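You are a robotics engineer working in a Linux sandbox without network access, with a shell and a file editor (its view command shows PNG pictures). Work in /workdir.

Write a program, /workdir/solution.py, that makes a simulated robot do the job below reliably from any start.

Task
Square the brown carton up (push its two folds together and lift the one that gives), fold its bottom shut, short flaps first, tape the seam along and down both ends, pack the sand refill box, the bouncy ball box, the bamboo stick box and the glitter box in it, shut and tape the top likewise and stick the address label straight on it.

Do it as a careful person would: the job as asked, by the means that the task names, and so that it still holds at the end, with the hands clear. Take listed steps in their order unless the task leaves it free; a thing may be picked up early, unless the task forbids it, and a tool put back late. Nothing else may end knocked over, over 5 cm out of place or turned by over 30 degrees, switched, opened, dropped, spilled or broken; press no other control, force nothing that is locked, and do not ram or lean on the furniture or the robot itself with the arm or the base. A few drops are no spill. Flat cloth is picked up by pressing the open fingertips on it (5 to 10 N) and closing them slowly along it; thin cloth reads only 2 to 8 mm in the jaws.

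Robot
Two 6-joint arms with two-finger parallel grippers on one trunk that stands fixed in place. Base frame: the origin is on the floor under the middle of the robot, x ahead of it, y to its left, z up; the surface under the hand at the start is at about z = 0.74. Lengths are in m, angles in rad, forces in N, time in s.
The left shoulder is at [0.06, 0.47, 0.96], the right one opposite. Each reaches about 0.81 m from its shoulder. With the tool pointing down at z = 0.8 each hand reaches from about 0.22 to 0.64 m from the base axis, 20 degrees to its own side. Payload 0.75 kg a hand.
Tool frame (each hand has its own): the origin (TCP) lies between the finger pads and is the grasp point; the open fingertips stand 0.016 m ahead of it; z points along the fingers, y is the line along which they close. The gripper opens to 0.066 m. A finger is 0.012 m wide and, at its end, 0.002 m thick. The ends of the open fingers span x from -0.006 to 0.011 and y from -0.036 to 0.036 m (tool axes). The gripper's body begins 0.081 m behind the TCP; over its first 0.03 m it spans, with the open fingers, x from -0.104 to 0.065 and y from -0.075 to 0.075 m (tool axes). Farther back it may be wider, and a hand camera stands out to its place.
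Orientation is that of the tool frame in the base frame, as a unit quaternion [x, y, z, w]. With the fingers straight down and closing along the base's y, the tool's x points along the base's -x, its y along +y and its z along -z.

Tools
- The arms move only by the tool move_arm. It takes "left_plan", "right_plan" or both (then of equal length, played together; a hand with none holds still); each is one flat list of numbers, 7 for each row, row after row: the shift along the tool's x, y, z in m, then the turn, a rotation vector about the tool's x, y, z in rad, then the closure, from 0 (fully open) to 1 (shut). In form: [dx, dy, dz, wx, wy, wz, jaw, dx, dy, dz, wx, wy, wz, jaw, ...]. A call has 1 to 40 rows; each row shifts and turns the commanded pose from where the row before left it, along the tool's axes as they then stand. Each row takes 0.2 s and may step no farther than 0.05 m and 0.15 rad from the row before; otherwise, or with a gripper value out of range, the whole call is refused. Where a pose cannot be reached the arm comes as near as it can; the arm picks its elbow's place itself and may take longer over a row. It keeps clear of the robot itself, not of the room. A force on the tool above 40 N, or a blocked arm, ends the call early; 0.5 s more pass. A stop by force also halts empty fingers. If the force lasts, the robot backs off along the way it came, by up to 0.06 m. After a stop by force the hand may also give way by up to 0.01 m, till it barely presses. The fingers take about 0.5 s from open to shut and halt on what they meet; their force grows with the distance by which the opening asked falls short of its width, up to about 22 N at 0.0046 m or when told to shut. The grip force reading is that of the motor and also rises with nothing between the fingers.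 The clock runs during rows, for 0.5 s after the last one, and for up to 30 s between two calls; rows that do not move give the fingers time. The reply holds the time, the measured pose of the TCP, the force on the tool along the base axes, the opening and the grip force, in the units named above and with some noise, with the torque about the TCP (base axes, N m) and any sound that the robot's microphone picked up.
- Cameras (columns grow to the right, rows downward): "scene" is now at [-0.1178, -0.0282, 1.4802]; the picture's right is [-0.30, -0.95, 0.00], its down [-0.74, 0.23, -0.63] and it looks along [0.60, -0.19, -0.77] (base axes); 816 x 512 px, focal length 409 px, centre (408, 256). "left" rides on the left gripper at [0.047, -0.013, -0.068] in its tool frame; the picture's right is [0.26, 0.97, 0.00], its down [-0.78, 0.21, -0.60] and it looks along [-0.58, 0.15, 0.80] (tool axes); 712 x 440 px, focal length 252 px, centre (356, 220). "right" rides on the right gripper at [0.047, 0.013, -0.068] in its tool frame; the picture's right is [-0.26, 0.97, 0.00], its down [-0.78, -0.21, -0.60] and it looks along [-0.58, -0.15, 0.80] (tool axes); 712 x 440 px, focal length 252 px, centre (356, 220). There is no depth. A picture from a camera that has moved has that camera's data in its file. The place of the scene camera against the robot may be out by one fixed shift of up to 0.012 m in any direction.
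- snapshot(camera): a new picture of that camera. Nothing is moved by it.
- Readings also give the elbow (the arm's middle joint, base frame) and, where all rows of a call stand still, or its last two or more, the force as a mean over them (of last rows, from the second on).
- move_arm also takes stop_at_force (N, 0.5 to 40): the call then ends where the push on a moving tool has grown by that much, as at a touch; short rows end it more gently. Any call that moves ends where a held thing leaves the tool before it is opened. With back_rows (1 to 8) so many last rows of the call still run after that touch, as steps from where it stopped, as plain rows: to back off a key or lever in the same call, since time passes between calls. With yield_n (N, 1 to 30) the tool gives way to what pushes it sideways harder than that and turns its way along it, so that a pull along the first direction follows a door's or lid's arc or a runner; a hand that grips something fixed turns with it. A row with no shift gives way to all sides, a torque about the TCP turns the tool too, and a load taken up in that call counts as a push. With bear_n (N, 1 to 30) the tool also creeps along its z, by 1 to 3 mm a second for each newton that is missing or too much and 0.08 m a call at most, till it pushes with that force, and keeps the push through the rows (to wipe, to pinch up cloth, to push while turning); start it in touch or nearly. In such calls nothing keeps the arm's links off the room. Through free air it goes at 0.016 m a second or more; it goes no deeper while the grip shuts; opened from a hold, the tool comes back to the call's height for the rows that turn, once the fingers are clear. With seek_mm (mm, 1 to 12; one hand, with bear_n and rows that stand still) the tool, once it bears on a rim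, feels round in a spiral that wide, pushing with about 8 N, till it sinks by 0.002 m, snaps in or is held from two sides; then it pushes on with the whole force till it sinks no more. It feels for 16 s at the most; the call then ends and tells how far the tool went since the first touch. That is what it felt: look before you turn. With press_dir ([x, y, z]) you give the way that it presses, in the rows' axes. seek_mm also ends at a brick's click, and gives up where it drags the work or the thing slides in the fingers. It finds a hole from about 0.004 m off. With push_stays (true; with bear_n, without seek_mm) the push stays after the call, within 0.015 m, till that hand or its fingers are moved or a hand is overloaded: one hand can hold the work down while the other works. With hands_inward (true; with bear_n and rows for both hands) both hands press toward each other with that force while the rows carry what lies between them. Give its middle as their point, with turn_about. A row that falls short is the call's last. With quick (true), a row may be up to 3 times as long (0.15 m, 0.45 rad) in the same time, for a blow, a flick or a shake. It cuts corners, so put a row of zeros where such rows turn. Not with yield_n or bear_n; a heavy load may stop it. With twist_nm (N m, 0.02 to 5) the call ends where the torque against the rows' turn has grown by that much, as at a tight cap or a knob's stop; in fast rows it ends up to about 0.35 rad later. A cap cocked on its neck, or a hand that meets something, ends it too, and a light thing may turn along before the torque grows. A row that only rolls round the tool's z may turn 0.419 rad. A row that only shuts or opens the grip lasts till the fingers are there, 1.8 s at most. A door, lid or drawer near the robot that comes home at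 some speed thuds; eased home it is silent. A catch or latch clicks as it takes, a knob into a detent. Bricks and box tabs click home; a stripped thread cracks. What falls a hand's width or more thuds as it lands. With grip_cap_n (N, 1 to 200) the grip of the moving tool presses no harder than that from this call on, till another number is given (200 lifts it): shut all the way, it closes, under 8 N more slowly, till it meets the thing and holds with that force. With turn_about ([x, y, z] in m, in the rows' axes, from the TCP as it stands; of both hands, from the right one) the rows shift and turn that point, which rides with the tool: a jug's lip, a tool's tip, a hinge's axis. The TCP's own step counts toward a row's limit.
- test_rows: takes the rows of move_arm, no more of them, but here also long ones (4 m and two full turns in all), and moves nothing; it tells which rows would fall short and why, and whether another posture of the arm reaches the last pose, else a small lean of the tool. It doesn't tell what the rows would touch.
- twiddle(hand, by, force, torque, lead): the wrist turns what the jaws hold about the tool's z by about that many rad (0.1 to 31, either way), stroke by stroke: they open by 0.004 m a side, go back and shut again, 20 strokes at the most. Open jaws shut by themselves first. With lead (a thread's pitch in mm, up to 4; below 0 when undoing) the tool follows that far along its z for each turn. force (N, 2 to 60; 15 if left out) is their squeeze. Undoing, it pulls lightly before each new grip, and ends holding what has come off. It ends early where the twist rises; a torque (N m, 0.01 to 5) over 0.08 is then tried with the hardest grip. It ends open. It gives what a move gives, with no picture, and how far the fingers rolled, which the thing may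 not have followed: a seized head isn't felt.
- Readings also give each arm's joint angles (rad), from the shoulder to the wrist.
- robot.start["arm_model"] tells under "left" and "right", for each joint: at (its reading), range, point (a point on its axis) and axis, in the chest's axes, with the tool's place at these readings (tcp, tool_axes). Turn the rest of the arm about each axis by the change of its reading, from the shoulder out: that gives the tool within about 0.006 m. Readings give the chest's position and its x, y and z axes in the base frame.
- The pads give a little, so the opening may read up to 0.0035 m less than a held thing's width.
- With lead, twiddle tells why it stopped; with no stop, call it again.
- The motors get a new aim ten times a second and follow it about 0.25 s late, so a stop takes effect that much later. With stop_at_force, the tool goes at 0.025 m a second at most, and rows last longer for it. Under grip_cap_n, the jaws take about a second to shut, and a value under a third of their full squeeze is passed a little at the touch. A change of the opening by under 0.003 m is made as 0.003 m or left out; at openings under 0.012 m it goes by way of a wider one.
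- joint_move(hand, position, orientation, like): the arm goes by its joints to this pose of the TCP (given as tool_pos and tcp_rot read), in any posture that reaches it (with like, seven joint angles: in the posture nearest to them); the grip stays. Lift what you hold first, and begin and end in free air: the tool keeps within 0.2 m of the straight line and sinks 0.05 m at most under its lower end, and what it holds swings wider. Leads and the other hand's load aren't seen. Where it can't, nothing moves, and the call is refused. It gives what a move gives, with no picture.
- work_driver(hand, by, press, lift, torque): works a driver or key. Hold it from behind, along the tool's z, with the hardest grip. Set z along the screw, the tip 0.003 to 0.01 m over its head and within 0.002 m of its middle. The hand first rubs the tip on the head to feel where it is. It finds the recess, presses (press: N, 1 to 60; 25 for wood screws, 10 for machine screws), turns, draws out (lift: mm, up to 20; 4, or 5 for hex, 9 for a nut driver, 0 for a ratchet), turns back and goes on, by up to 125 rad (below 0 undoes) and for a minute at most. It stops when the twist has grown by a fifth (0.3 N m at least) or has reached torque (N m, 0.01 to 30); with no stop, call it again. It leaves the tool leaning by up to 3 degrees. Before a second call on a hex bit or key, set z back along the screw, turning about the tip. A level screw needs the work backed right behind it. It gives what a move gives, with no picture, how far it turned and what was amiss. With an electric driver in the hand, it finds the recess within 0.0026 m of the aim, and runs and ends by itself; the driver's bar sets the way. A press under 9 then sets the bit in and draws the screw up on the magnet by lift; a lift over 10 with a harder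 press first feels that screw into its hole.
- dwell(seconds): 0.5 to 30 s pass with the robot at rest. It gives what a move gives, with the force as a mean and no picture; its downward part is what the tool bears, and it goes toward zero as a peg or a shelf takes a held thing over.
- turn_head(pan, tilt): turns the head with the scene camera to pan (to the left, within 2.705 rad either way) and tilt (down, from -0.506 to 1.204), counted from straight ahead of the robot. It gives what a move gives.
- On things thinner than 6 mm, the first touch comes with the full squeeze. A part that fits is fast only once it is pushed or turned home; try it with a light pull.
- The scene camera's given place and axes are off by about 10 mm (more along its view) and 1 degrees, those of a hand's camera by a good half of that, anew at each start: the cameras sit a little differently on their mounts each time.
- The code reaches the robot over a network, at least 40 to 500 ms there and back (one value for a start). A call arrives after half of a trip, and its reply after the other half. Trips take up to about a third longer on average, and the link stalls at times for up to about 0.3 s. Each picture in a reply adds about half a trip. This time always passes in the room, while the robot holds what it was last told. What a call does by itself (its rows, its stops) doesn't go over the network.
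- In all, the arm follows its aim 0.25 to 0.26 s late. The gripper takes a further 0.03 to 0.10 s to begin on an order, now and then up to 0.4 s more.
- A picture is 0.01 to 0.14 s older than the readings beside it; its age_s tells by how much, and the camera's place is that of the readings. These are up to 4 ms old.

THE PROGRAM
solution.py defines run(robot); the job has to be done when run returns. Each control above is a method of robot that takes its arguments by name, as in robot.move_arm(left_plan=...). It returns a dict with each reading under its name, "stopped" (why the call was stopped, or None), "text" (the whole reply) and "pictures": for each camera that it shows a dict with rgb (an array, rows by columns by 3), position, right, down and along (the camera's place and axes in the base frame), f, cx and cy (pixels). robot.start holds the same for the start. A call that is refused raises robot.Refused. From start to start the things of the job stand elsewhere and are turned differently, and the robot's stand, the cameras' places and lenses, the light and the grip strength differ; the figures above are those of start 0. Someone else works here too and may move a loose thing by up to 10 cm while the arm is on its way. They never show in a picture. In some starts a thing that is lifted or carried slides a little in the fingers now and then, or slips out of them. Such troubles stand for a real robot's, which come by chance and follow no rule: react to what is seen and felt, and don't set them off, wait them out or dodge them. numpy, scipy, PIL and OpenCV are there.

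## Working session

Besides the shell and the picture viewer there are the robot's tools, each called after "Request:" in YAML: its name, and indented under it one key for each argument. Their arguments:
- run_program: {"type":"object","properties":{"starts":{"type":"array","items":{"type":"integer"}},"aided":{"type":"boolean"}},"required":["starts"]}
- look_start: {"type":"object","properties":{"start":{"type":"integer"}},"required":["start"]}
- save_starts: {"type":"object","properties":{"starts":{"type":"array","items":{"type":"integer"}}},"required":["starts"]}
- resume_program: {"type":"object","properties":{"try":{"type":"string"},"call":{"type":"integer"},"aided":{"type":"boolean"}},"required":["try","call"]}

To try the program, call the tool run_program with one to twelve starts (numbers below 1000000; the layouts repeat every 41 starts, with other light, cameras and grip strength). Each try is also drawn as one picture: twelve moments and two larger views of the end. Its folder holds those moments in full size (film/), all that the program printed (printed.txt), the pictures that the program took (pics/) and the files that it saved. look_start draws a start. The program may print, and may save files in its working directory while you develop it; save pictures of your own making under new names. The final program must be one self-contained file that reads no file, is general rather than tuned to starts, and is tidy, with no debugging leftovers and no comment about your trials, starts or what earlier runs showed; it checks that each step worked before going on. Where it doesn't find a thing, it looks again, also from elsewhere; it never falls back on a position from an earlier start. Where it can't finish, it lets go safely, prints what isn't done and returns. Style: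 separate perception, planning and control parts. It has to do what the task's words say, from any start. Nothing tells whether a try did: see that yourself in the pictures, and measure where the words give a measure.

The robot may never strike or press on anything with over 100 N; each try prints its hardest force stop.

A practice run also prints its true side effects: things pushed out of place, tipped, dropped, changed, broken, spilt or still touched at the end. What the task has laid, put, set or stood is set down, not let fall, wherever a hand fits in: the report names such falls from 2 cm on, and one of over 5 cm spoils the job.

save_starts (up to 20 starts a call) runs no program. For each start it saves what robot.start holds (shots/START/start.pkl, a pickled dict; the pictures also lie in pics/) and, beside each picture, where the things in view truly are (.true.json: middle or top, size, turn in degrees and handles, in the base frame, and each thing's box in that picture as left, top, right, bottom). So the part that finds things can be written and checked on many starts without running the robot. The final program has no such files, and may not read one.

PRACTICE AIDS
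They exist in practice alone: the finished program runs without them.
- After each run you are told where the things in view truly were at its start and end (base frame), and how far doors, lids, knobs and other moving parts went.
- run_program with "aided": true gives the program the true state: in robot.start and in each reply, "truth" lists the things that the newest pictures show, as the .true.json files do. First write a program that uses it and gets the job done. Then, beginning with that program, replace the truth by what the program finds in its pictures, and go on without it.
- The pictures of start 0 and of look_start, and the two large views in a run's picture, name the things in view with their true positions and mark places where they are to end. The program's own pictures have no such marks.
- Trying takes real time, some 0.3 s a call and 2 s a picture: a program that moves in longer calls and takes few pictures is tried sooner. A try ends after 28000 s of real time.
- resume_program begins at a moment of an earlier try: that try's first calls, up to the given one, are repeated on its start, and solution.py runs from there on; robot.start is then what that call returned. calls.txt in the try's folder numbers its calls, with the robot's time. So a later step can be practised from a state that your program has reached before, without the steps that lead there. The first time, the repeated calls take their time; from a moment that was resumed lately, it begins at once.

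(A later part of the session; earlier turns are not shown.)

```bash
cd /workdir; cat mont.py; ls runs/076_start1/pics | grep png | tail -32; sed -n 316,372p src/job.py
```

```text
import sys
from PIL import Image
def mont(files, cols, out, scale=1.0, crop=None):
    ims=[Image.open(f).convert('RGB') for f in files]
    if crop: ims=[i.crop(crop) for i in ims]
    w=int(max(i.width for i in ims)*scale);h=int(max(i.height for i in ims)*scale)
    rows=(len(ims)+cols-1)//cols
    M=Image.new('RGB',(w*cols,h*rows))
    for k,i in enumerate(ims):
        M.paste(i.resize((int(i.width*scale),int(i.height*scale)),Image.LANCZOS),((k%cols)*w,(k//cols)*h))
    M.save(out)
if __name__=='__main__':
    mont(sys.argv[4:],int(sys.argv[2]),sys.argv[1],float(sys.argv[3]))
049_left.png
051_scene.png
052_left.png
054_scene.png
055_left.png
057_scene.png
058_left.png
062_scene.png
063_left.png
066_scene.png
067_left.png
069_scene.png
070_left.png
072_scene.png
073_left.png
075_scene.png
076_left.png
078_scene.png
079_left.png
081_scene.png
082_left.png
084_scene.png
085_left.png
087_scene.png
088_left.png
091_scene.png
092_left.png
094_scene.png
095_left.png
097_scene.png
098_left.png
099_scene.png
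        rig.settle(*HANDS)
        rig.go(left=left.run[0], right=right.run[0], shift=0.006)
        rig.go(left=left.run[1:], right=right.run[1:], shift=0.03, angle=0.14, persist=True)
        rig.go(left=left.after[0], right=right.after[0], shift=0.008)
        rig.go(left=left.after[1], right=right.after[1])

    def place_for(self, merit_of, preferred, height, spans=(0.012, 0.02, 4), enough=0.6):
        merit, place = best_place(partial(merit_of, self.room), places_round(preferred, height, spans), enough)
        if merit <= 0:
            raise Trouble("there is no place at which the hands can work on the carton")
        return place

    def set_for(self, merit_of, preferred, least=0.25, **search):
        """Slide the standing carton to a better place, unless the hands can work well where it is."""
        for wanted in (least, 0.1, 0):
            frame = self.room.carton.frame
            if merit_of(self.room, frame) > wanted:
                return
            place = self.place_for(merit_of, preferred, frame[2, 3], **search)
            if not near(frame, place, 0.005, 0.025):
                self.carry(partial(sliding, place=place, height=0.02))
                self.room.carton.frame = place
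                self.eyes.carton()

    def stand_up(self):
        place = self.place_for(shutting_merit, SHUTTING_PLACE, ON_FLAPS)
        if self.room.carton.lies():
            self.carry(partial(standing_up, place=place))
            lying, self.room.carton = self.room.carton, Carton(place)
            if self.eyes.carton(others=[lying]).lies():
                raise Trouble("the carton does not stand")
        for _ in range(3):
            off = np.pi / 2 - self.room.carton.skew
            if abs(off) < rad(6):
                return
            self.carry(partial(shearing, place=place, beyond=np.sign(off) * rad(25) + 0.8 * off, rows=25))
            self.room.carton = Carton(place)
            self.eyes.carton()

    def turn_over(self):
        if self.room.carton.frame[2, 3] < ON_BOTTOM + 0.03:
            return
        place = self.place_for(packing_merit, PACKING_PLACE, ON_BOTTOM, (0.012, 0.02, 6), 0.5)
        self.carry(partial(turning_over, place=place))
        before, self.room.carton = self.room.carton, Carton(place, flaps=[[0] * 4, [90] * 4])
        carton = self.eyes.carton()
        if self.eyes.shut_on_top(carton):
            self.room.carton = Carton(lifted(carton.frame, ON_FLAPS - ON_BOTTOM), flaps=before.flaps)
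            raise Trouble("the carton does not turn over")

    # the flaps

    def spread_flaps(self):
        """Bend the long flaps outward, so that the hand fits between them."""
        rig = self.rig
        for seconds in (6, 12, 20):
            self.set_for(spreading_merit, PACKING_PLACE, 0.15, spans=(0.012, 0.02, 6))
```

```bash
cd /workdir; P=runs/076_start1/pics; python3 mont.py /tmp/m.png 3 0.8 $P/046_left.png $P/052_left.png $P/055_left.png $P/058_left.png $P/073_left.png $P/076_left.png $P/079_left.png $P/082_left.png $P/085_left.png;  python3 mont.py /tmp/m2.png 2 1 $P/057_scene.png $P/075_scene.png $P/078_scene.png $P/084_scene.png
```

```text
(no output)
```

View /tmp/m.png

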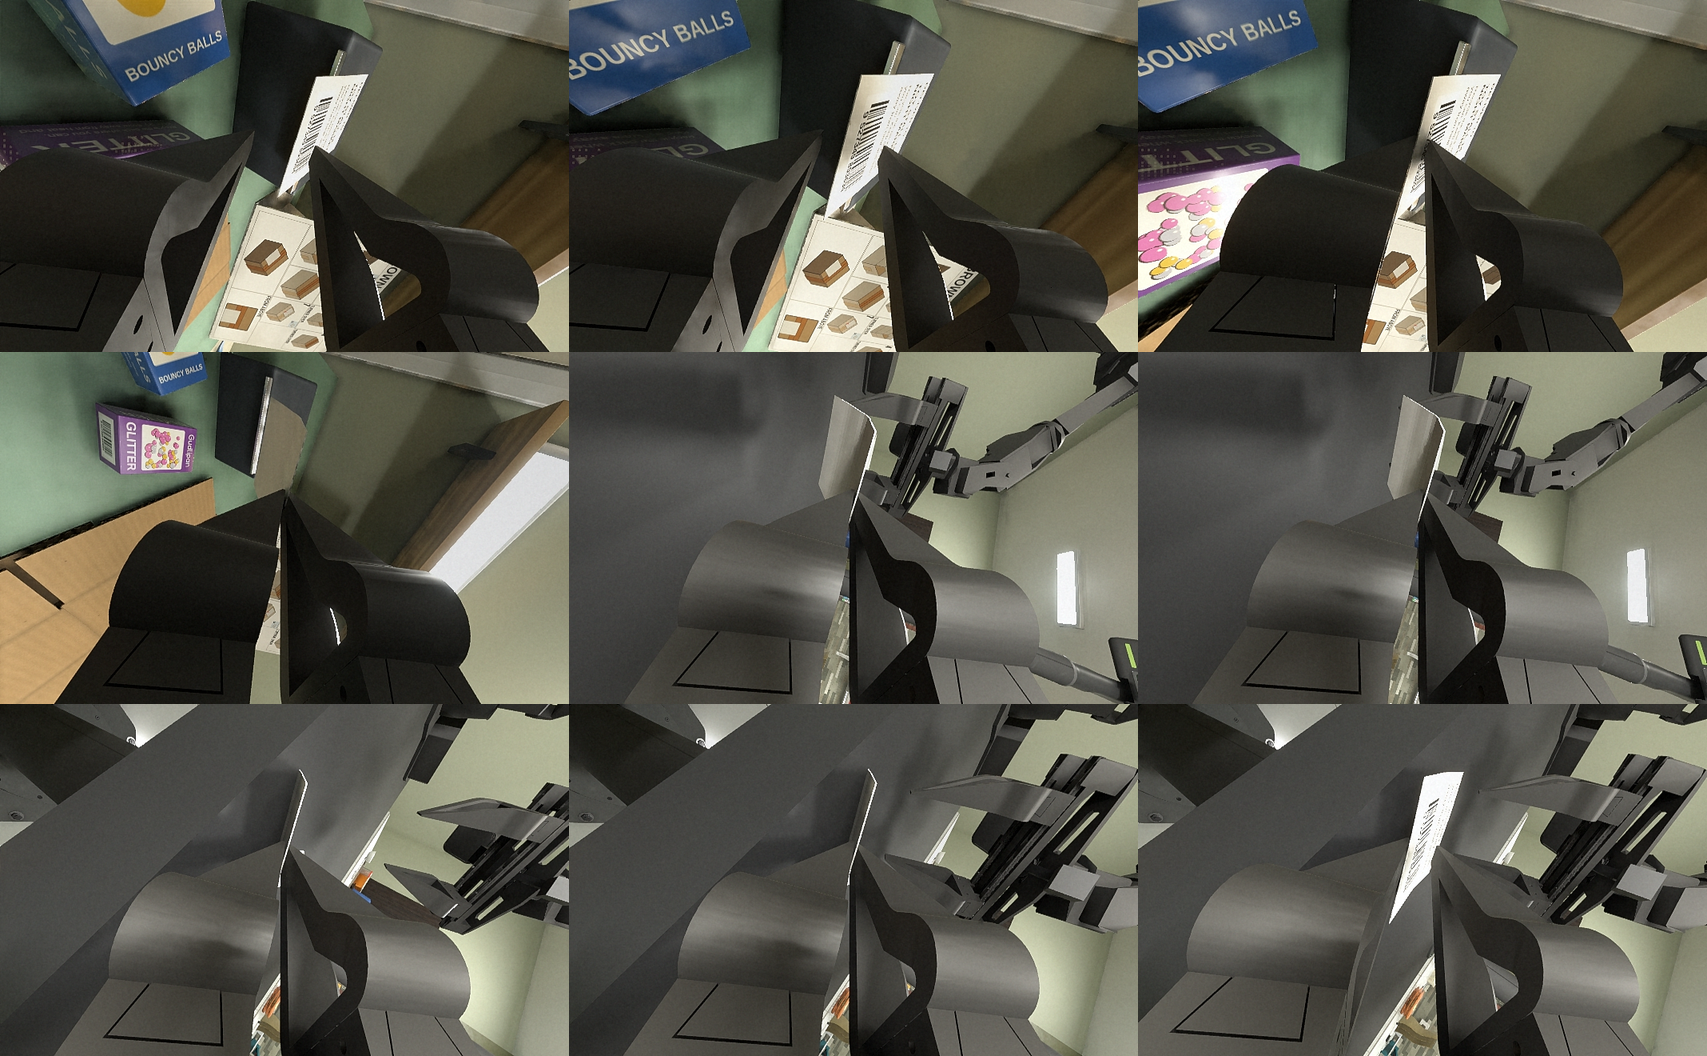

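View /tmp/m2.png

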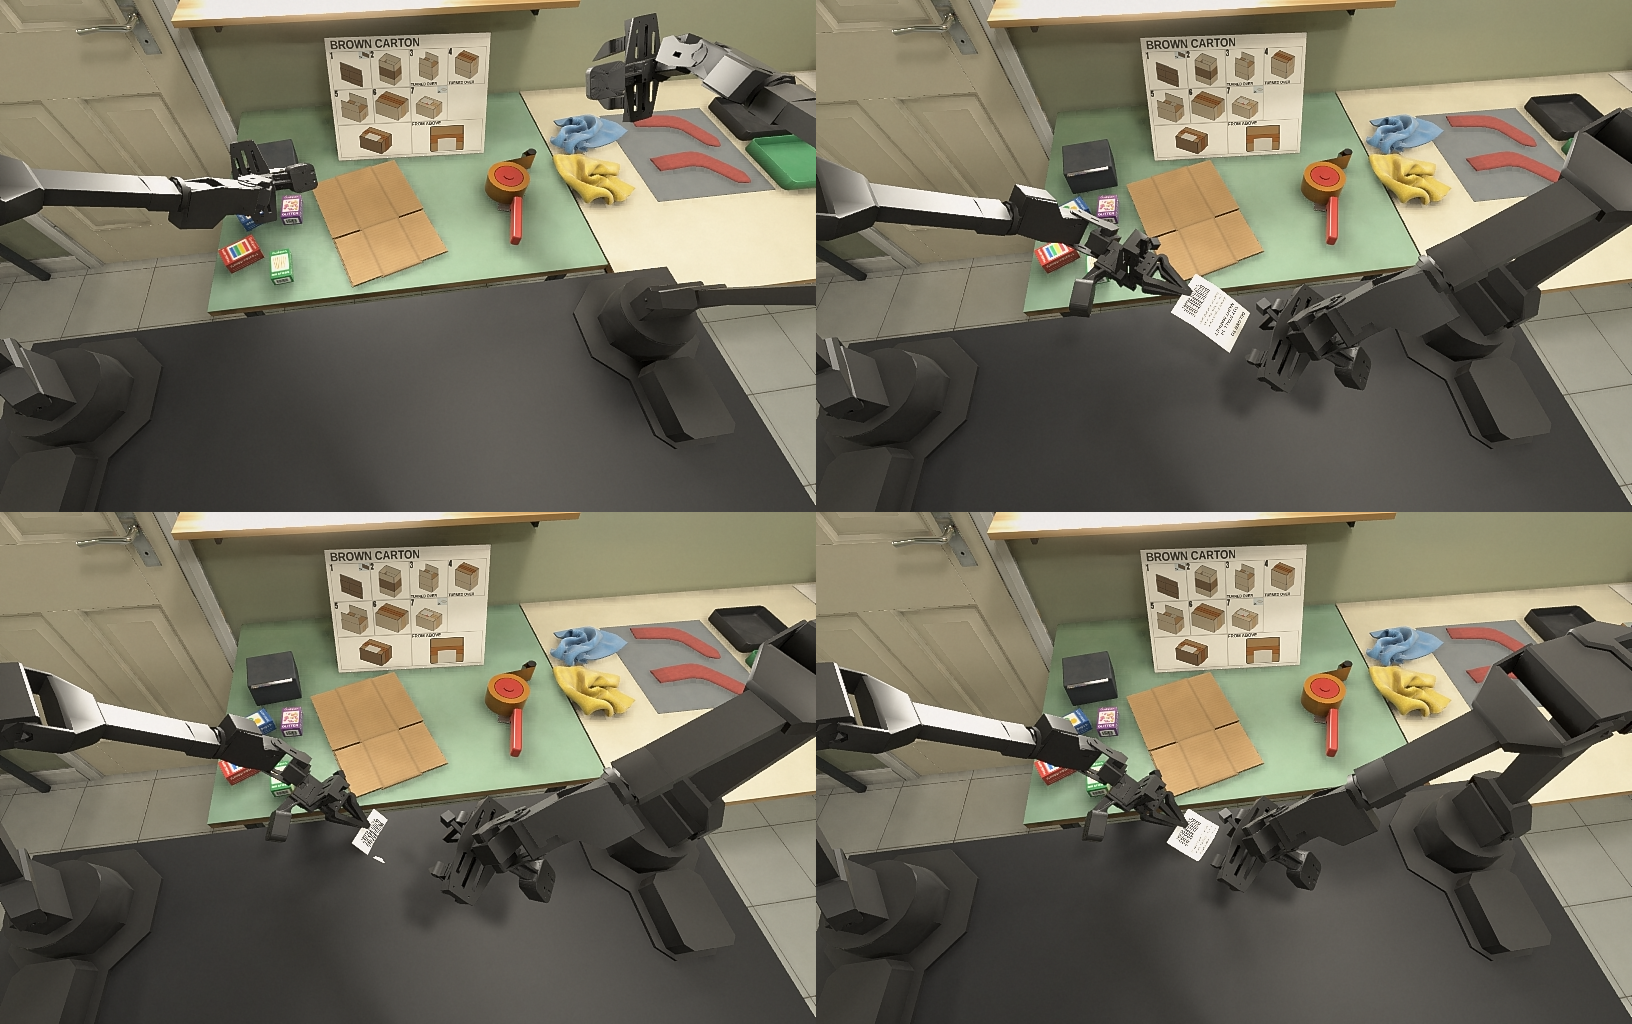

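```bash
cd /workdir; ls *.png /tmp/*.png 2>/dev/null | head -40; ls runs/073_start0/pics | grep png | head -40; cat src/world.py | sed -n 1,134p
```

```text
/tmp/a.png
/tmp/b.png
/tmp/m.png
/tmp/m2.png
000_left.png
000_right.png
000_scene.png
003_scene.png
005_left.png
008_left.png
010_left.png
013_left.png
015_left.png
018_left.png
022_right.png
024_right.png
027_right.png
029_right.png
032_right.png
034_right.png
037_scene.png
040_scene.png
041_left.png
048_scene.png
049_scene.png
050_scene.png
051_scene.png
052_scene.png
053_scene.png
055_scene.png
056_right.png
074_scene.png
075_left.png
092_scene.png
093_left.png
110_scene.png
111_left.png
128_scene.png
129_right.png
133_scene.png
134_right.png
136_scene.png
137_left.png
138_right.png


# ------------------------------------------------------- model of the things

TABLE, STAND = 0.74, 0.833
BOARD, FLAP = 0.0035, 0.07
LONG, WIDE, HIGH = 0.1, 0.07, 0.0505  # half the carton's inner sizes
ON_FLAPS, ON_BOTTOM = TABLE + HIGH + FLAP, TABLE + HIGH + BOARD / 2  # height of the standing carton's middle
SHORT_FLAPS, LONG_FLAPS = [0, 2], [1, 3]
SAND, BALL, BAMBOO, GLITTER = "sand refill box", "bouncy ball box", "bamboo stick box", "glitter box"
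BOX_SIZES = {SAND: (0.08, 0.05, 0.036), BALL: (0.08, 0.05, 0.034), BAMBOO: (0.074, 0.044, 0.03),
             GLITTER: (0.07, 0.046, 0.032)}
LABEL_HALF, LABEL_Z = vec(0.057, 0.038, 0), 0.815
ROLLER, ROLLER_RADIUS = vec(0.235, -0.0335, 0), 0.012  # in the gun's frame, whose origin is the handle's middle
ROLL, ROLL_RADIUS = vec(0.129, 0.0272, 0), 0.053
GUN_Z, GUN_PINCH = 0.769, vec(0.05, 0, 0.004)
GUN_GRIP = pose(GUN_PINCH, axes((np.sin(rad(40)), 0, -np.cos(rad(40))), -EY))
GUN_BALLS = np.array([[-0.045, 0, 0, 0.02], [0.0, 0, 0, 0.02], [0.05, 0, 0, 0.02], [0.12, 0.02, 0, 0.04],
                      [0.15, 0.03, 0, 0.04], [0.18, -0.015, 0, 0.035], [0.225, -0.025, 0, 0.028]])
CORNERS = np.array(list(product((-1, 1), repeat=3)), float)


def block(frame, low, high):
    """A box-shaped obstacle between two corners in a frame: the way into its own frame, and its half sizes."""
    low, high = np.array(low, float), np.array(high, float)
    packed = inv(frame @ pose((low + high) / 2))
    packed[3, :3] = (high - low) / 2
    return packed


class Box:
    """A box that lies on a face; x runs along its length and z points up."""

    def __init__(self, frame, size):
        self.frame, self.size = frame, np.array(size, float)

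    def corners(self):
        return apply(self.frame, CORNERS * self.size / 2)

    def block(self):
        return block(self.frame, -self.size / 2, self.size / 2)


class Carton:
    """The carton. Its frame lies in the tube's middle, x along the long walls and z toward the near or upper end.

    `skew` is the angle between the long walls and the end walls. `flaps` holds how far the flaps of the +x, +y, -x
    and -y wall are folded inward, first at the +z end and then at the other.
    """

    LYING = np.column_stack([EY, -EZ, -EX])

    def __init__(self, frame, skew=np.pi / 2, flaps=None):
        self.frame, self.skew = frame, skew
        self.flaps = np.zeros((2, 4)) if flaps is None else np.array(flaps, float)

    @staticmethod
    def lying_on(ground, skew):
        """The carton on its long wall, whose middle is at `ground`; y there points to the lower fold."""
        return Carton(ground @ pose((0, -WIDE * np.cos(skew), BOARD + WIDE * np.sin(skew)), Carton.LYING), skew)

    def lies(self):
        return self.frame[2, 2] < 0.5

    def ground(self):
        return self.frame @ inv(Carton.lying_on(np.eye(4), self.skew).frame)

    def rim(self):
        return self.frame @ pose(HIGH * EZ)

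    def with_flaps(self, short=None, long=None):
        """The same carton with the flaps at its +z end at other angles."""
        flaps = self.flaps.copy()
        for first, angle in enumerate((short, long)):
            if angle is not None:
                flaps[0, first::2] = angle
        return Carton(self.frame, self.skew, flaps)

    def panels(self):
        """The eight corners of each wall and flap."""
        slant, found = vec(np.cos(self.skew), np.sin(self.skew), 0), []
        walls = [(LONG * EX, WIDE * slant, cross(slant, EZ), HIGH - BOARD), (WIDE * slant, LONG * EX, EY, HIGH)]
        for k, sign in enumerate((1, 1, -1, -1)):
            middle, along, out, hinge = walls[k % 2]
            middle, out = sign * (middle + out * BOARD / 2), sign * out
            found.append(middle + CORNERS @ np.array([along, out * BOARD / 2, hinge * EZ]))
            for end, angle in zip((EZ, -EZ), rad(self.flaps[:, k])):
                reach, face = end * np.cos(angle) - out * np.sin(angle), out * np.cos(angle) + end * np.sin(angle)
                spans = np.array([along - 0.002 * unit(along), face * BOARD / 2, reach * FLAP / 2])
                found.append(middle + hinge * end + reach * FLAP / 2 + CORNERS @ spans)
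        return apply(self.frame, np.array(found))

    def block(self):
        corners = apply(inv(self.frame), self.panels().reshape(-1, 3))
        return block(self.frame, corners.min(axis=0), corners.max(axis=0))


class Room:
    """What is known of the things' places."""

    def __init__(self):
        self.carton, self.boxes, self.gun, self.feeder = None, {}, None, None
        self.table_front, self.table_left, self.leaflet_front = 0.26, 0.24, 0.62

    def furniture(self):
        base = np.eye(4)
        return [block(base, (-0.2, -0.7, 0), (0.187, 0.7, STAND)), block(base, (-0.3, -0.04, 0), (-0.115, 0.04, 1.6)),
                *(block(pose(p), (-0.08, -0.08, -0.2), (0.08, 0.08, 0.01)) for p in SHOULDER.values()),
                block(pose((self.leaflet_front, 0, TABLE), rot_y(0.2)), (0, -0.6, 0), (0.4, 0.15, 0.4))]

    def feeder_blocks(self):
        if self.feeder is None:
            return []
        return [block(self.feeder, (-0.034, -0.06, -0.08), (0.086, 0.06, 0.002)),
                block(self.feeder, (-0.058, -0.039, -0.002), (0, 0.039, 0.002))]

    def gun_blocks(self):
        if self.gun is None:
            return []
        return [block(self.gun, (-0.065, -0.018, -0.03), (0.085, 0.018, 0.016)),
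                block(self.gun, (0.085, -0.03, -0.03), (0.187, 0.073, 0.03)),
                block(self.gun, (0.187, -0.047, -0.03), (0.248, 0.005, 0.03))]

    def blocks(self, *without):
        """All obstacles but the named ones ("table", "carton", "gun", "feeder" or a box)."""
        parts = {name: [box.block()] for name, box in self.boxes.items()}
        parts["table"] = [block(np.eye(4), (0.18, -1, 0), (1.2, 0.5, TABLE))]
        parts["gun"], parts["feeder"] = self.gun_blocks(), self.feeder_blocks()
        parts["carton"] = [] if self.carton is None else [self.carton.block()]
        return np.array(self.furniture() + [b for name, part in parts.items() if name not in without for b in part])

    def inside_table(self, points):
        """How far the points keep from the table's near and left edge."""
        return min(points[:, 0].min() - self.table_front, self.table_left - points[:, 1].max())
```

```bash
cd /workdir; python3 - <<'E'
from PIL import Image
import glob
P='runs/076_start1/pics/'
a=Image.open(P+'057_scene.png').crop((315,25,500,165)).resize((925,700),Image.LANCZOS)
a.save('/tmp/a.png')
E
P=runs/076_start1/pics; python3 mont.py /tmp/m.png 3 0.8 $P/005_left.png $P/008_left.png $P/010_left.png $P/013_left.png $P/015_left.png $P/018_left.png $P/022_right.png $P/024_right.png $P/027_right.png $P/030_right.png $P/032_right.png $P/035_right.png
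```

```text
(no output)
```

View /tmp/a.png

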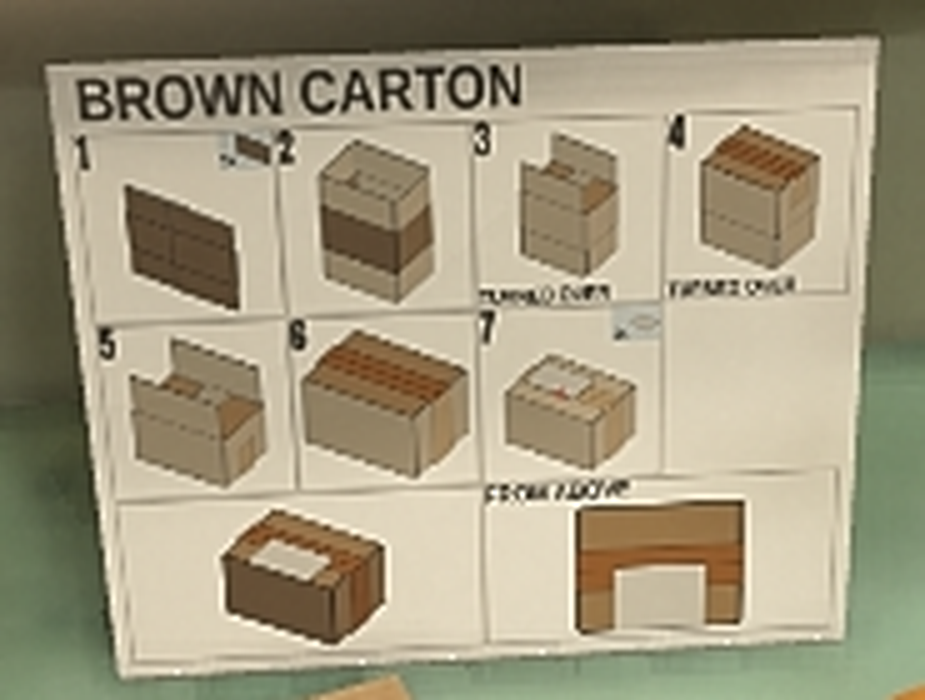

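View start0/pics/000_scene.png

```text
The path start0/pics/000_scene.png is not an absolute path, it should start with `/`. Maybe you meant /start0/pics/000_scene.png?
```

View /workdir/start0/pics/000_scene.png

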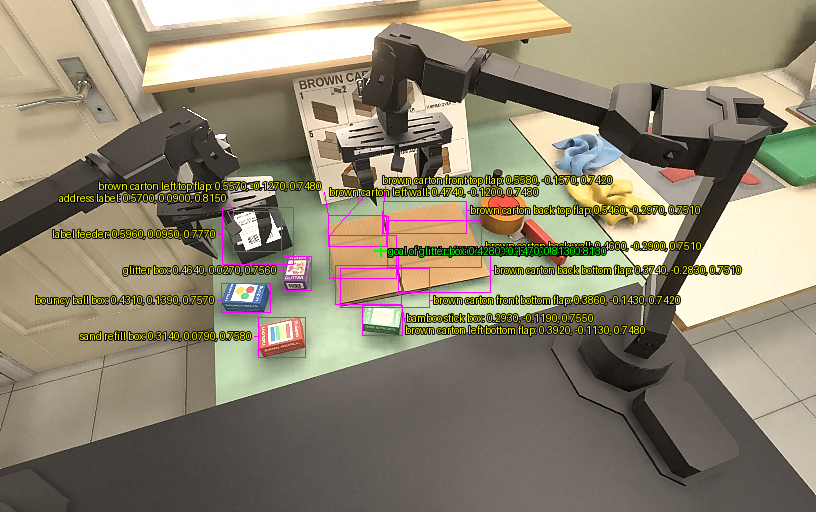

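```bash
cd /workdir; cat shots/0/pics/*scene*.true.json | head -c 3000; echo; cat src/dev.py | sed -n 100,228p
```

```text
{"time_s": 0.0, "things": [{"name": "brown carton", "centre": [0.472, -0.15, 0.742], "size": [0.2, 0.101, 0.004], "yaw": -95.0, "tilt": 0, "foot_top_z": [0.74, 0.743]}, {"name": "sand refill box", "centre": [0.314, 0.079, 0.758], "size": [0.05, 0.08, 0.036], "yaw": 177.0, "tilt": 0, "foot_top_z": [0.74, 0.776], "box": [258, 317, 305, 357]}, {"name": "brown carton inside", "top": [0.428, -0.147, 0.813], "size": [0.188, 0.128], "yaw": -95.0}, {"name": "bouncy ball box", "centre": [0.431, 0.139, 0.757], "size": [0.05, 0.08, 0.034], "yaw": 160.0, "tilt": 0, "foot_top_z": [0.74, 0.774], "box": [221, 283, 270, 312]}, {"name": "bamboo stick box", "centre": [0.293, -0.119, 0.755], "size": [0.044, 0.074, 0.03], "yaw": 155.0, "tilt": 0, "foot_top_z": [0.74, 0.77], "box": [362, 305, 402, 335]}, {"name": "glitter box", "centre": [0.464, 0.027, 0.756], "size": [0.046, 0.07, 0.032], "yaw": -107.0, "tilt": 0, "foot_top_z": [0.74, 0.772], "box": [283, 256, 311, 290]}, {"name": "address label", "centre": [0.57, 0.09, 0.815], "size": [0.076, 0.114, 0.0], "yaw": -80.0, "tilt": 0, "foot_top_z": [0.814, 0.816], "box": [233, 211, 281, 251]}, {"name": "brown carton left bottom flap", "centre": [0.392, -0.113, 0.748], "handles": [[0.363, -0.133, 0.749]], "moves": "turns", "axis": [-0.08, -1.0, 0.03], "pivot": [0.428, -0.116, 0.748], "now": 0.0, "shut_open": [90.0, 0.0], "box": [335, 265, 401, 304]}, {"name": "brown carton front bottom flap", "centre": [0.386, -0.143, 0.742], "handles": [[0.361, -0.109, 0.742]], "moves": "turns", "axis": [0.08, 1.0, 0.0], "pivot": [0.422, -0.146, 0.742], "now": 0.0, "shut_open": [90.0, 0.0], "box": [340, 268, 429, 307]}, {"name": "label feeder",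 "centre": [0.596, 0.095, 0.777], "size": [0.12, 0.118, 0.075], "yaw": -80.0, "tilt": 0, "foot_top_z": [0.74, 0.815], "box": [222, 207, 293, 264]}, {"name": "brown carton back bottom flap", "centre": [0.374, -0.283, 0.751], "handles": [[0.345, -0.313, 0.751]], "moves": "turns", "axis": [-0.08, -1.0, 0.0], "pivot": [0.41, -0.286, 0.751], "now": 0.0, "shut_open": [90.0, 0.0], "box": [398, 252, 490, 292]}, {"name": "brown carton left wall", "centre": [0.474, -0.12, 0.748], "moves": "turns", "axis": [-1.0, 0.08, 0.0], "pivot": [0.469, -0.19, 0.749], "now": 2.0, "shut_open": [90.0, 0.0], "box": [329, 235, 396, 278]}, {"name": "brown carton back wall", "centre": [0.46, -0.29, 0.751], "moves": "turns", "axis": [-1.0, 0.08, 0.0], "pivot": [0.452, -0.389, 0.749], "now": 178.0, "shut_open": [90.0, 0.0], "box": [387, 220, 481, 267]}, {"name": "brown carton left top flap", "centre": [0.557, -0.127, 0.748], "handles": [[0.584, -0.129, 0.748]], "moves": "turns", "axis": [0.08, 1.0, -0.03], "pivot": [0.521, -0.124, 0.748], "now": 0.0, "shut_open": [90.0, 0.0], "box": [328, 215, 386, 246]}, {"name": "brown carton front top flap", "centre": [0.558, -0.157, 0.742], "handles": [[0.585, -0.16, 0.742]], "moves": "turns", "axis": [-0.08, -1.0, 0.0], "pivot": [0.522, -0.154, 0.742], "now": 0.0, "shut_open": [90.0, 0.0],
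    def label_on(s, rim): return np.eye(4)
    def carton(s, skews=(), flaps=(), others=(), least=0.4):
        old = s.room.carton
        if MOCK:
            if skews and skews[0] < 10: s.room.carton = Carton.lying_on(old.ground(), rad(30))
            return s.room.carton
        if CFG['extra']: s.snap('left'); s.snap('right')
        c = true_carton(s.snap(), old.frame[2, 3] < ON_BOTTOM + 0.02 and old.frame[2, 2] > 0.5, old.skew, old.flaps)
        print('t%.0f' % s.robot.t, 'carton', describe(c), hands(s.rig))
        if c.frame[2, 2] > 0.95: c.frame = level(*c.frame[:3, 3], yaw_of(c.frame))
        elif abs(c.frame[2, 2]) < 0.1: c = Carton.lying_on(level(*c.ground()[:2, 3], TABLE, yaw_of(c.ground())), c.skew)
        s.room.carton = c; return c
    def box(s, name, camera='scene'):
        old = s.room.boxes[name]
        if not MOCK and name in [t['name'] for t in s.snap(camera)]:
            b = true_box(s.seen[name])
            if gap(b.frame, old.frame)[1] > np.pi / 2: b.frame = b.frame @ level(0, 0, 0, np.pi)
            s.room.boxes[name] = b; print('t%.0f' % s.robot.t, name, mm(b.frame[:3, 3]), 'moved', mm(b.frame[:3, 3] - old.frame[:3, 3]), '%.0f' % deg(gap(b.frame, old.frame)[1]))
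        return s.room.boxes[name]
    def gun(s, camera='scene'):
        if not MOCK: s.snap(camera); s.room.gun = true_gun(s.seen['red tape gun'])
        return s.room.gun
    def feeder(s):
        if not MOCK: s.snap('left')
        return s.room.feeder
    def grip_on_gun(s, grip):
        if not MOCK:
            s.snap('right'); g = s.seen['red tape gun']; G = s.rig.pose('right') @ inv(GUN_GRIP)
            print('   gun in hand', mm(G[:3, :3].T @ (g['centre'] - apply(G, [0.0938, 0.0169, 0]))), mm(G[:3, :3].T @ (g['handles'][0] - G[:3, 3])))
        return grip
RealEyes = Eyes
def err(A, B, p=2 * np.pi): return mm((A - B)[:3, 3]) + '%.1f' % deg(wrap(yaw_of(A) - yaw_of(B), p))
class CheckedEyes(RealEyes):
    def view(s, camera, *a):
        v = RealEyes.view(s, camera, *a); t = s.robot.last.get('truth') or []
        s.now = {**getattr(s, 'now', {}), **{a['name']: a for a in t}}; s.cams = getattr(s, 'cams', '') + camera[0]; return v
    def followed(s, name, views, models, find, least=0.4):
        s.sup = -1; m = RealEyes.followed(s, name, views, models, find, least); s.sup = m.support(views); return m
    def fresh(s): s.now, s.cams, s.t0 = {}, '', time.process_time()
    def head(s): return 't%.0f %s %.1fs sup%.2f' % (s.robot.t, s.cams, time.process_time() - s.t0, s.sup)
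    def survey(s, sb):
        s.fresh(); RealEyes.survey(s, sb); r, T = s.room, s.now
        print('survey', s.cams, mm(s.calibration), mm([r.table_front, r.leaflet_front, r.table_left]), describe(r.carton))
        if T: print('  err', err(r.carton.ground(), true_carton(T.values()).ground()), *[err(A, f(T[k])) for k, A, f in (('red tape gun', r.gun, true_gun), ('address label', r.feeder, true_label)) if k in T], *[err(b.frame, true_box(T[k]).frame, np.pi) for k, b in r.boxes.items() if k in T])
    def shows(s, name, box):
        s.fresh(); r = RealEyes.shows(s, name, box); t = s.now.get(name)
        print('t%.0f' % s.robot.t, s.cams, name[:6], 'shows', r, t and mm(s.room.carton.frame[:3, :3].T @ (t['centre'] - box.frame[:3, 3])) + 'tilt %s' % t.get('tilt')); return r
    def label_on(s, rim):
        s.fresh(); r = RealEyes.label_on(s, rim); t = s.now.get('address label')
        print('t%.0f' % s.robot.t, s.cams, 'label on', r is not None and err(r, np.eye(4), np.pi), 'true', t and err(inv(rim) @ true_label(t), np.eye(4), np.pi) + ' tilt %s' % t.get('tilt')); return r
    def carton(s, skews=(), flaps=(), others=(), least=0.4):
        s.fresh(); old = s.room.carton; c = None
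        try: c = RealEyes.carton(s, skews, flaps, others, least)
        except Trouble:
            if not (s.now and CFG['rescue']): raise
        t = true_carton(s.now.values(), old.frame[2, 3] < ON_BOTTOM + 0.02 and old.frame[2, 2] > 0.5, old.skew, old.flaps) if s.now else None
        if t is None:
            if c is None: raise Trouble('lost')
            print(s.head(), 'carton', describe(c)); return c
        A, B = (k and (k.ground() if t.lies() else k.frame) for k in (c, t))
        bad = c is None or np.linalg.norm((A - B)[:2, 3]) > 0.014 or abs(wrap(yaw_of(A) - yaw_of(B))) > rad(5) or abs(c.skew - t.skew) > rad(7) or (len(flaps) and np.abs(c.flaps - t.flaps)[0, flaps].max() > 15)
        print(s.head(), 'carton', describe(t), 'err', c and err(A, B) + ' th%.0f ' % deg(c.skew - t.skew) + nn(c.flaps[0] - t.flaps[0]), 'BAD' * bool(bad))
        if bad and CFG['rescue']:
            if t.frame[2, 2] > 0.95: t.frame = level(*t.frame[:2, 3], old.frame[2, 3], yaw_of(t.frame))
            elif abs(t.frame[2, 2]) < 0.1: t = Carton.lying_on(level(*t.ground()[:2, 3], TABLE, yaw_of(t.ground())), t.skew)
            s.room.carton = c = t
        return c
    def box(s, name):
        s.fresh(); old = s.room.boxes[name]; b = RealEyes.box(s, name)
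        print(s.head(), name[:6], mm(b.frame[:3, 3]), 'moved', err(b.frame, old.frame), 'err', name in s.now and err(b.frame, true_box(s.now[name]).frame, np.pi)); return b
    def gun(s):
        s.fresh(); old = s.room.gun; g = RealEyes.gun(s); print(s.head(), 'gun moved', err(g, old), 'err', 'red tape gun' in s.now and err(g, true_gun(s.now['red tape gun']))); return g
    def feeder(s):
        s.fresh(); old = s.room.feeder; g = RealEyes.feeder(s); print(s.head(), 'label moved', err(g, old), 'err', 'address label' in s.now and err(g, true_label(s.now['address label']))); return g
    def grip_on_gun(s, grip):
        s.fresh(); new = RealEyes.grip_on_gun(s, grip); G = s.rig.pose('right') @ inv(new); g = s.now.get('red tape gun'); e = ''
        if g:
            c, h = G[:3, :3].T @ (g['centre'] - apply(G, [0.0938, 0.0169, 0])), G[:3, :3].T @ (g['handles'][0] - G[:3, 3])
            e = 'true tilt %.1f (world %d) roller off %s' % (deg(np.arctan2(new[0, 2], -new[2, 2]) + (h[2] - c[2]) / 0.0938), g['tilt'], mm(h + (c - h) * vec(0, 2.5, 2.5)))
        print('t%.0f' % s.robot.t, 'gun in hand: tilt %.1f at' % deg(np.arctan2(new[0, 2], -new[2, 2])), mm(new[:3, 3]), 'o%.0f f%.0f' % (1000 * s.rig.opening('right'), s.rig.reading['right_grasp_force']), e)
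        return new
_roll = Taping.roll
def _logged_roll(s, *keys, **k):
    r = _roll(s, *keys, **k)
    if not MOCK: print('t%.0f' % s.rig.robot.t, 'roll', mm(s.key[:2]), nn(s.key[2:]), 'at', mm(s.where()), 'sh%.0f' % (s.shift * 1000), 'defl', mm(s.rim[:3, :3].T @ (apply(s.rig.pose('right'), s.roller) - apply(s.rig.aim('right'), s.roller))), mm(s.rim[:3, :3].T @ (s.rig.pose('left') - s.rig.aim('left'))[:3, 3]), r)
    return r
Taping.roll = _logged_roll
_play = Rig.play
def _logged_play(s, *a, **k):
    r = _play(s, *a, **k)
    if s.verbose and not MOCK:
        extra = ''
        if s.verbose > 1:
            o = s.robot.snapshot(camera='scene'); c = true_carton(o['truth'], False, np.pi / 2); extra = describe(c) if c else ''
            if s.robot.step == 15: extra = [(t['centre'], t['yaw'], t['tilt'], t['size']) for t in o['truth'] if t['name'] == 'address label']
        print('  t%.1f' % s.robot.t, hands(s), extra)
    return r
Rig.play, Rig.verbose = _logged_play, 0
_choose = choose
def run(robot):
    global Eyes
    watchdog(CFG['watch']); t0 = time.time()
    Eyes = TruthEyes if CFG['truth'] else CheckedEyes
    robot = Spy(robot); job = robot.job = Job(robot); todo = job.steps(); first = 0; saved = {}
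    if CFG['resume'] and not MOCK:
        for run_name in CFG['resume']:
            D = pickle.load(open(f'/workdir/runs/{run_name}/states.pkl', 'rb'))
            miss = {i: abs(d['t'] - robot.t) + 100 * np.abs(d['q'] - joints_of(job.rig.reading, 'left')).max() for i, d in D.items()}
            first = min(miss, key=miss.get)
            if miss[first] < 3: break
        else: raise SystemError('no state')
        saved = {i: d for i, d in D.items() if i <= first}; d = pickle.loads(D[first]['state']); robot.n = D[first]['n'] + robot.n
        for h in HANDS: job.rig.arms[h].__dict__.update(d['arms'][h])
        job.room.__dict__.update(d['room']); job.__dict__.update(d['job']); job.eyes.__dict__.update(d['eyes'])
    for i, (name, step) in enumerate(todo):
        if i < first: continue
        keep = lambda o, *skip: {k: v for k, v in o.__dict__.items() if k not in ('robot', 'rig', 'room', 'eyes')}
        if not MOCK:
            saved[i] = dict(t=robot.t, n=robot.n, q=joints_of(job.rig.reading, 'left'), state=pickle.dumps(dict(arms={h: a.__dict__ for h, a in job.rig.arms.items()}, room=job.room.__dict__, job=keep(job), eyes=keep(job.eyes))))
            pickle.dump(saved, open('states.pkl', 'wb'))
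        print('## %d %s: t%.0f call %d pics %d real %.0f' % (i, name, robot.t, robot.n, robot.pics, time.time() - t0))
        if CFG['stop'] is not None and i >= CFG['stop']: return
        robot.step = STEP[0] = i; job.rig.verbose = dict(CFG['verbose']).get(i, 0)
        def logged():
            try: step()
            except job.troubles as why:
                print('!! TROUBLE t%.0f' % robot.t, name, why, [f'{f.name}:{f.lineno}' for f in traceback.extract_tb(why.__traceback__)][2:]); raise
        if job.attempt(logged): return
    print('## done t%.0f call %d real %.0f' % (robot.t, robot.n, time.time() - t0))
```

```bash
cd /workdir; python3 - <<'E'
from PIL import Image
P='runs/076_start1/pics/'
M=Image.new('RGB',(1500,620))
for k,(f,c) in enumerate((('073_left.png',(290,40,415,195)),('085_left.png',(300,70,470,280)),('075_scene.png',(340,255,450,391)))):
    M.paste(Image.open(P+f).crop(c).resize((500,620),Image.LANCZOS),(500*k,0))
M.save('/tmp/a.png')
E
sed -n 1,140p src/see.py
```

```text
# ---------------------------------------------------- perception: pictures

COLOURS = {"card": (-60, 26, 0.17), "tape": (-60, 20, 0.56), "red": (-12, 20, 0.3), "blue": (135, 35, 0.2),
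           "green": (-138, 42, 0.11), "purple": (52, 32, 0.17), "table": (-130, 36, 0.09)}  # hue, its tolerance, least saturation
BOX_COLOURS = {SAND: "red", BALL: "blue", BAMBOO: "green", GLITTER: "purple"}
CALIBRATION = {"left": slice(0, 12), "right": slice(12, 24), "scene": slice(24, 30)}  # joint offsets, then the camera's mount
CALIBRATION_SPREAD = np.r_[np.tile(np.repeat((0.015, 0.05, 0.004, 0.01), 3), 2), np.repeat((0.013, 0.018), 3)]
FINGER = np.array([[x, y, z] for z, xs, ys in ((0.019, (-0.009, 0.013), (-0.003, 0.006)), (-0.045, (-0.024, 0.024), (-0.003, 0.03)))
                   for x in xs for y in ys])
FINGER_ROOT = np.array(list(product((-0.045, 0.02), (0.0, 0.055), (-0.045, -0.066))))
HAND_CAMERA, HAND_CAMERA_AXIS = vec(0.047, 0, -0.068), vec(-0.59, 0, 0.81)
STAND_EDGE = np.array(list(product((0.125, 0.191), (-0.7, 0.7), (STAND - 0.01, STAND + 0.003))))


def ramp(v, width):
    return np.clip(v / width + 0.5, 0, 1)


def twist(v):
    return pose(v[:3], turn(v[3:]))


def sample(image, uv):
    uv = np.asarray(uv, np.float32) - 0.5
    return cv2.remap(image, uv[..., 0], uv[..., 1], cv2.INTER_LINEAR, borderMode=cv2.BORDER_REPLICATE)


class View:
    """A picture, where it was taken from, and what the robot hides in it."""

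    def __init__(self, camera, reading, calibration, loads):
        picture = reading["pictures"][camera]
        self.camera, self.f, self.centre = camera, picture["f"], vec(picture["cx"], picture["cy"])
        self.given = pose(picture["position"], axes(picture["along"], picture["down"]))
        self.joints = {hand: joints_of(reading, hand) for hand in HANDS}
        self.openings = {hand: reading[hand + "_opening"] for hand in HANDS}
        self.rgb = cv2.GaussianBlur(np.asarray(picture["rgb"], np.float32), (0, 0), 0.7)
        red, green, blue = np.moveaxis(np.log(self.rgb + 8), 2, 0)
        self.hue, self.saturation = deg(np.arctan2(blue - green, red - green)), np.hypot(blue - green, red - green)
        self.brightness, self.masks, self.loads = self.rgb.max(axis=2), {}, loads
        self.calibrate(calibration)

    def placed(self, calibration):
        """The way from the base frame into the camera's."""
        own = calibration[CALIBRATION[self.camera]]
        T = self.given @ twist(own[-6:])
        if self.camera in HANDS:
            q = self.joints[self.camera]
            T = forward(self.camera, q + own[:6]) @ inv(forward(self.camera, q)) @ T
        return inv(T)

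    def calibrate(self, calibration):
        self.inward = self.placed(calibration)
        self.blind = self.painted(apply(self.inward, [STAND_EDGE] if self.camera == "scene" else np.zeros((0, 8, 3))))
        for hand in HANDS:
            q = self.joints[hand] + calibration[CALIBRATION[hand]][:6]
            T, elbow, wrist, _ = chain(hand, q)
            fingers = [(part + (0, self.openings[hand] / 2, 0)) * (1, s, 1) for s in (1, -1) for part in (FINGER, FINGER_ROOT)]
            self.blind |= self.painted(apply(self.inward @ T, fingers))
            if hand != self.camera:
                links = [[*(a + (b - a) * s), 0.04] for a, b in ((wrist, elbow), (elbow, SHOULDER[hand])) for s in np.linspace(0, 1, 9)]
                balls = np.vstack([arm_balls(hand, q, self.loads[hand])[7:], links])
                self.blind |= self.painted(apply(self.inward, balls[:, None, :3] + CORNERS * (0.85 * balls[:, 3] + 0.004)[:, None, None]))
        self.blind[[0, -1]] = self.blind[:, [0, -1]] = 1

    def pixels(self, points):
        """Pixels of points in the camera's frame."""
        return self.centre + self.f * points[..., :2] / np.maximum(points[..., 2:], 0.004)

    def on_plane(self, uv, z):
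        """The point at height z that is seen at a pixel."""
        T = inv(self.inward)
        ray = T[:3, :3] @ (*((uv - self.centre) / self.f), 1)
        return T[:3, 3] + ray * (z - T[2, 3]) / ray[2]

    def painted(self, parts, shrink=1):
        """A mask of convex parts that are given in the camera's frame."""
        mask = np.zeros([n // shrink for n in self.hue.shape], np.uint8)
        parts = parts[parts[..., 2].max(axis=1) > 0.01]
        for corners in np.clip((self.pixels(parts) / shrink - 0.5) * 8, -1e5, 1e5).astype(np.int32):
            cv2.fillConvexPoly(mask, cv2.convexHull(corners), 1, shift=3)
        return mask

    def mask(self, colour):
        """How surely each pixel belongs to a thing of the colour."""
        if colour not in self.masks:
            if colour == "white":
                mask = ramp(0.15 - self.saturation, 0.08) * ramp(self.brightness - 135, 50)
            else:
                hue, tolerance, least = COLOURS[colour]
                mask = ramp(tolerance - np.abs(wrap(self.hue - hue, 360)), 10) * ramp(self.saturation - least, 0.08)
            if colour == "green":
                greenness = -self.saturation * np.cos(rad(self.hue))
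                pale = mask * (greenness < 0.25)
                table = (cv2.blur(greenness * pale, (45, 45)) + 0.003) / (cv2.blur(pale, (45, 45)) + 0.02)
                mask *= ramp(greenness - table - 0.075, 0.05)
            if colour == "table":
                mask *= 1 - self.mask("green")
            elif colour == "card":
                mask = np.maximum(mask, ramp(self.rgb[..., 0] - 250, 6) * ramp(self.saturation - 0.03, 0.04))
            elif colour in BOX_COLOURS.values():
                mask = np.maximum(mask, 0.8 * self.filled(mask, 25 if colour == "green" else 5))
            self.masks[colour] = mask.astype(np.float32)
        return self.masks[colour]

    @staticmethod
    def filled(mask, bridge):
        """The patches of a mask, joined over gaps of so many pixels, together with the print that they enclose."""
        solid = cv2.morphologyEx((mask > 0.5).astype(np.uint8), cv2.MORPH_OPEN, np.ones((2, 2))) if bridge > 5 else mask > 0.5
        closed = cv2.morphologyEx(solid.astype(np.uint8), cv2.MORPH_CLOSE, np.ones((bridge, bridge)))
        hulls = np.zeros_like(closed)
        for contour in cv2.findContours(closed, cv2.RETR_EXTERNAL, cv2.CHAIN_APPROX_SIMPLE)[0]:
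            hull = cv2.convexHull(contour)
            if cv2.contourArea(contour) > 0.2 * cv2.contourArea(hull) > 5:
                cv2.fillConvexPoly(hulls, hull, 1)
        return cv2.erode(hulls, np.ones((3, 3)))

    def overlap(self, shapes):
        """How well the shapes (colour, parts) cover pixels of their colours, in pixels."""
        total = 0.0
        for colour, parts in shapes:
            if (colour, 2) not in self.masks:
                worth = (1.25 * self.mask(colour) - 0.25 - 0.75 * self.mask("table")) * (1 - self.blind)
                self.masks[colour, 2] = cv2.resize(worth, None, fx=0.5, fy=0.5, interpolation=cv2.INTER_AREA)
            covered = self.painted(apply(self.inward, parts), 2)
            total += 4 * cv2.mean(self.masks[colour, 2], covered)[0] * cv2.countNonZero(covered)
        return total

    def blobs(self, colour):
        """The middles of the largest patches of a colour."""
        mask = cv2.morphologyEx(((self.mask(colour) > 0.5) & (self.blind == 0)).astype(np.uint8), cv2.MORPH_CLOSE, np.ones((5, 5)))
        if colour == "card":
            mask = cv2.morphologyEx(mask, cv2.MORPH_OPEN, np.ones((17, 17)))
        _, _, stats, middles = cv2.connectedComponentsWithStats(mask)
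        return [middles[i] + 0.5 for i in 1 + np.argsort(-stats[1:, cv2.CC_STAT_AREA]) if stats[i, cv2.CC_STAT_AREA] > 30]


# ------------------------------------------------ perception: fitting shapes
```

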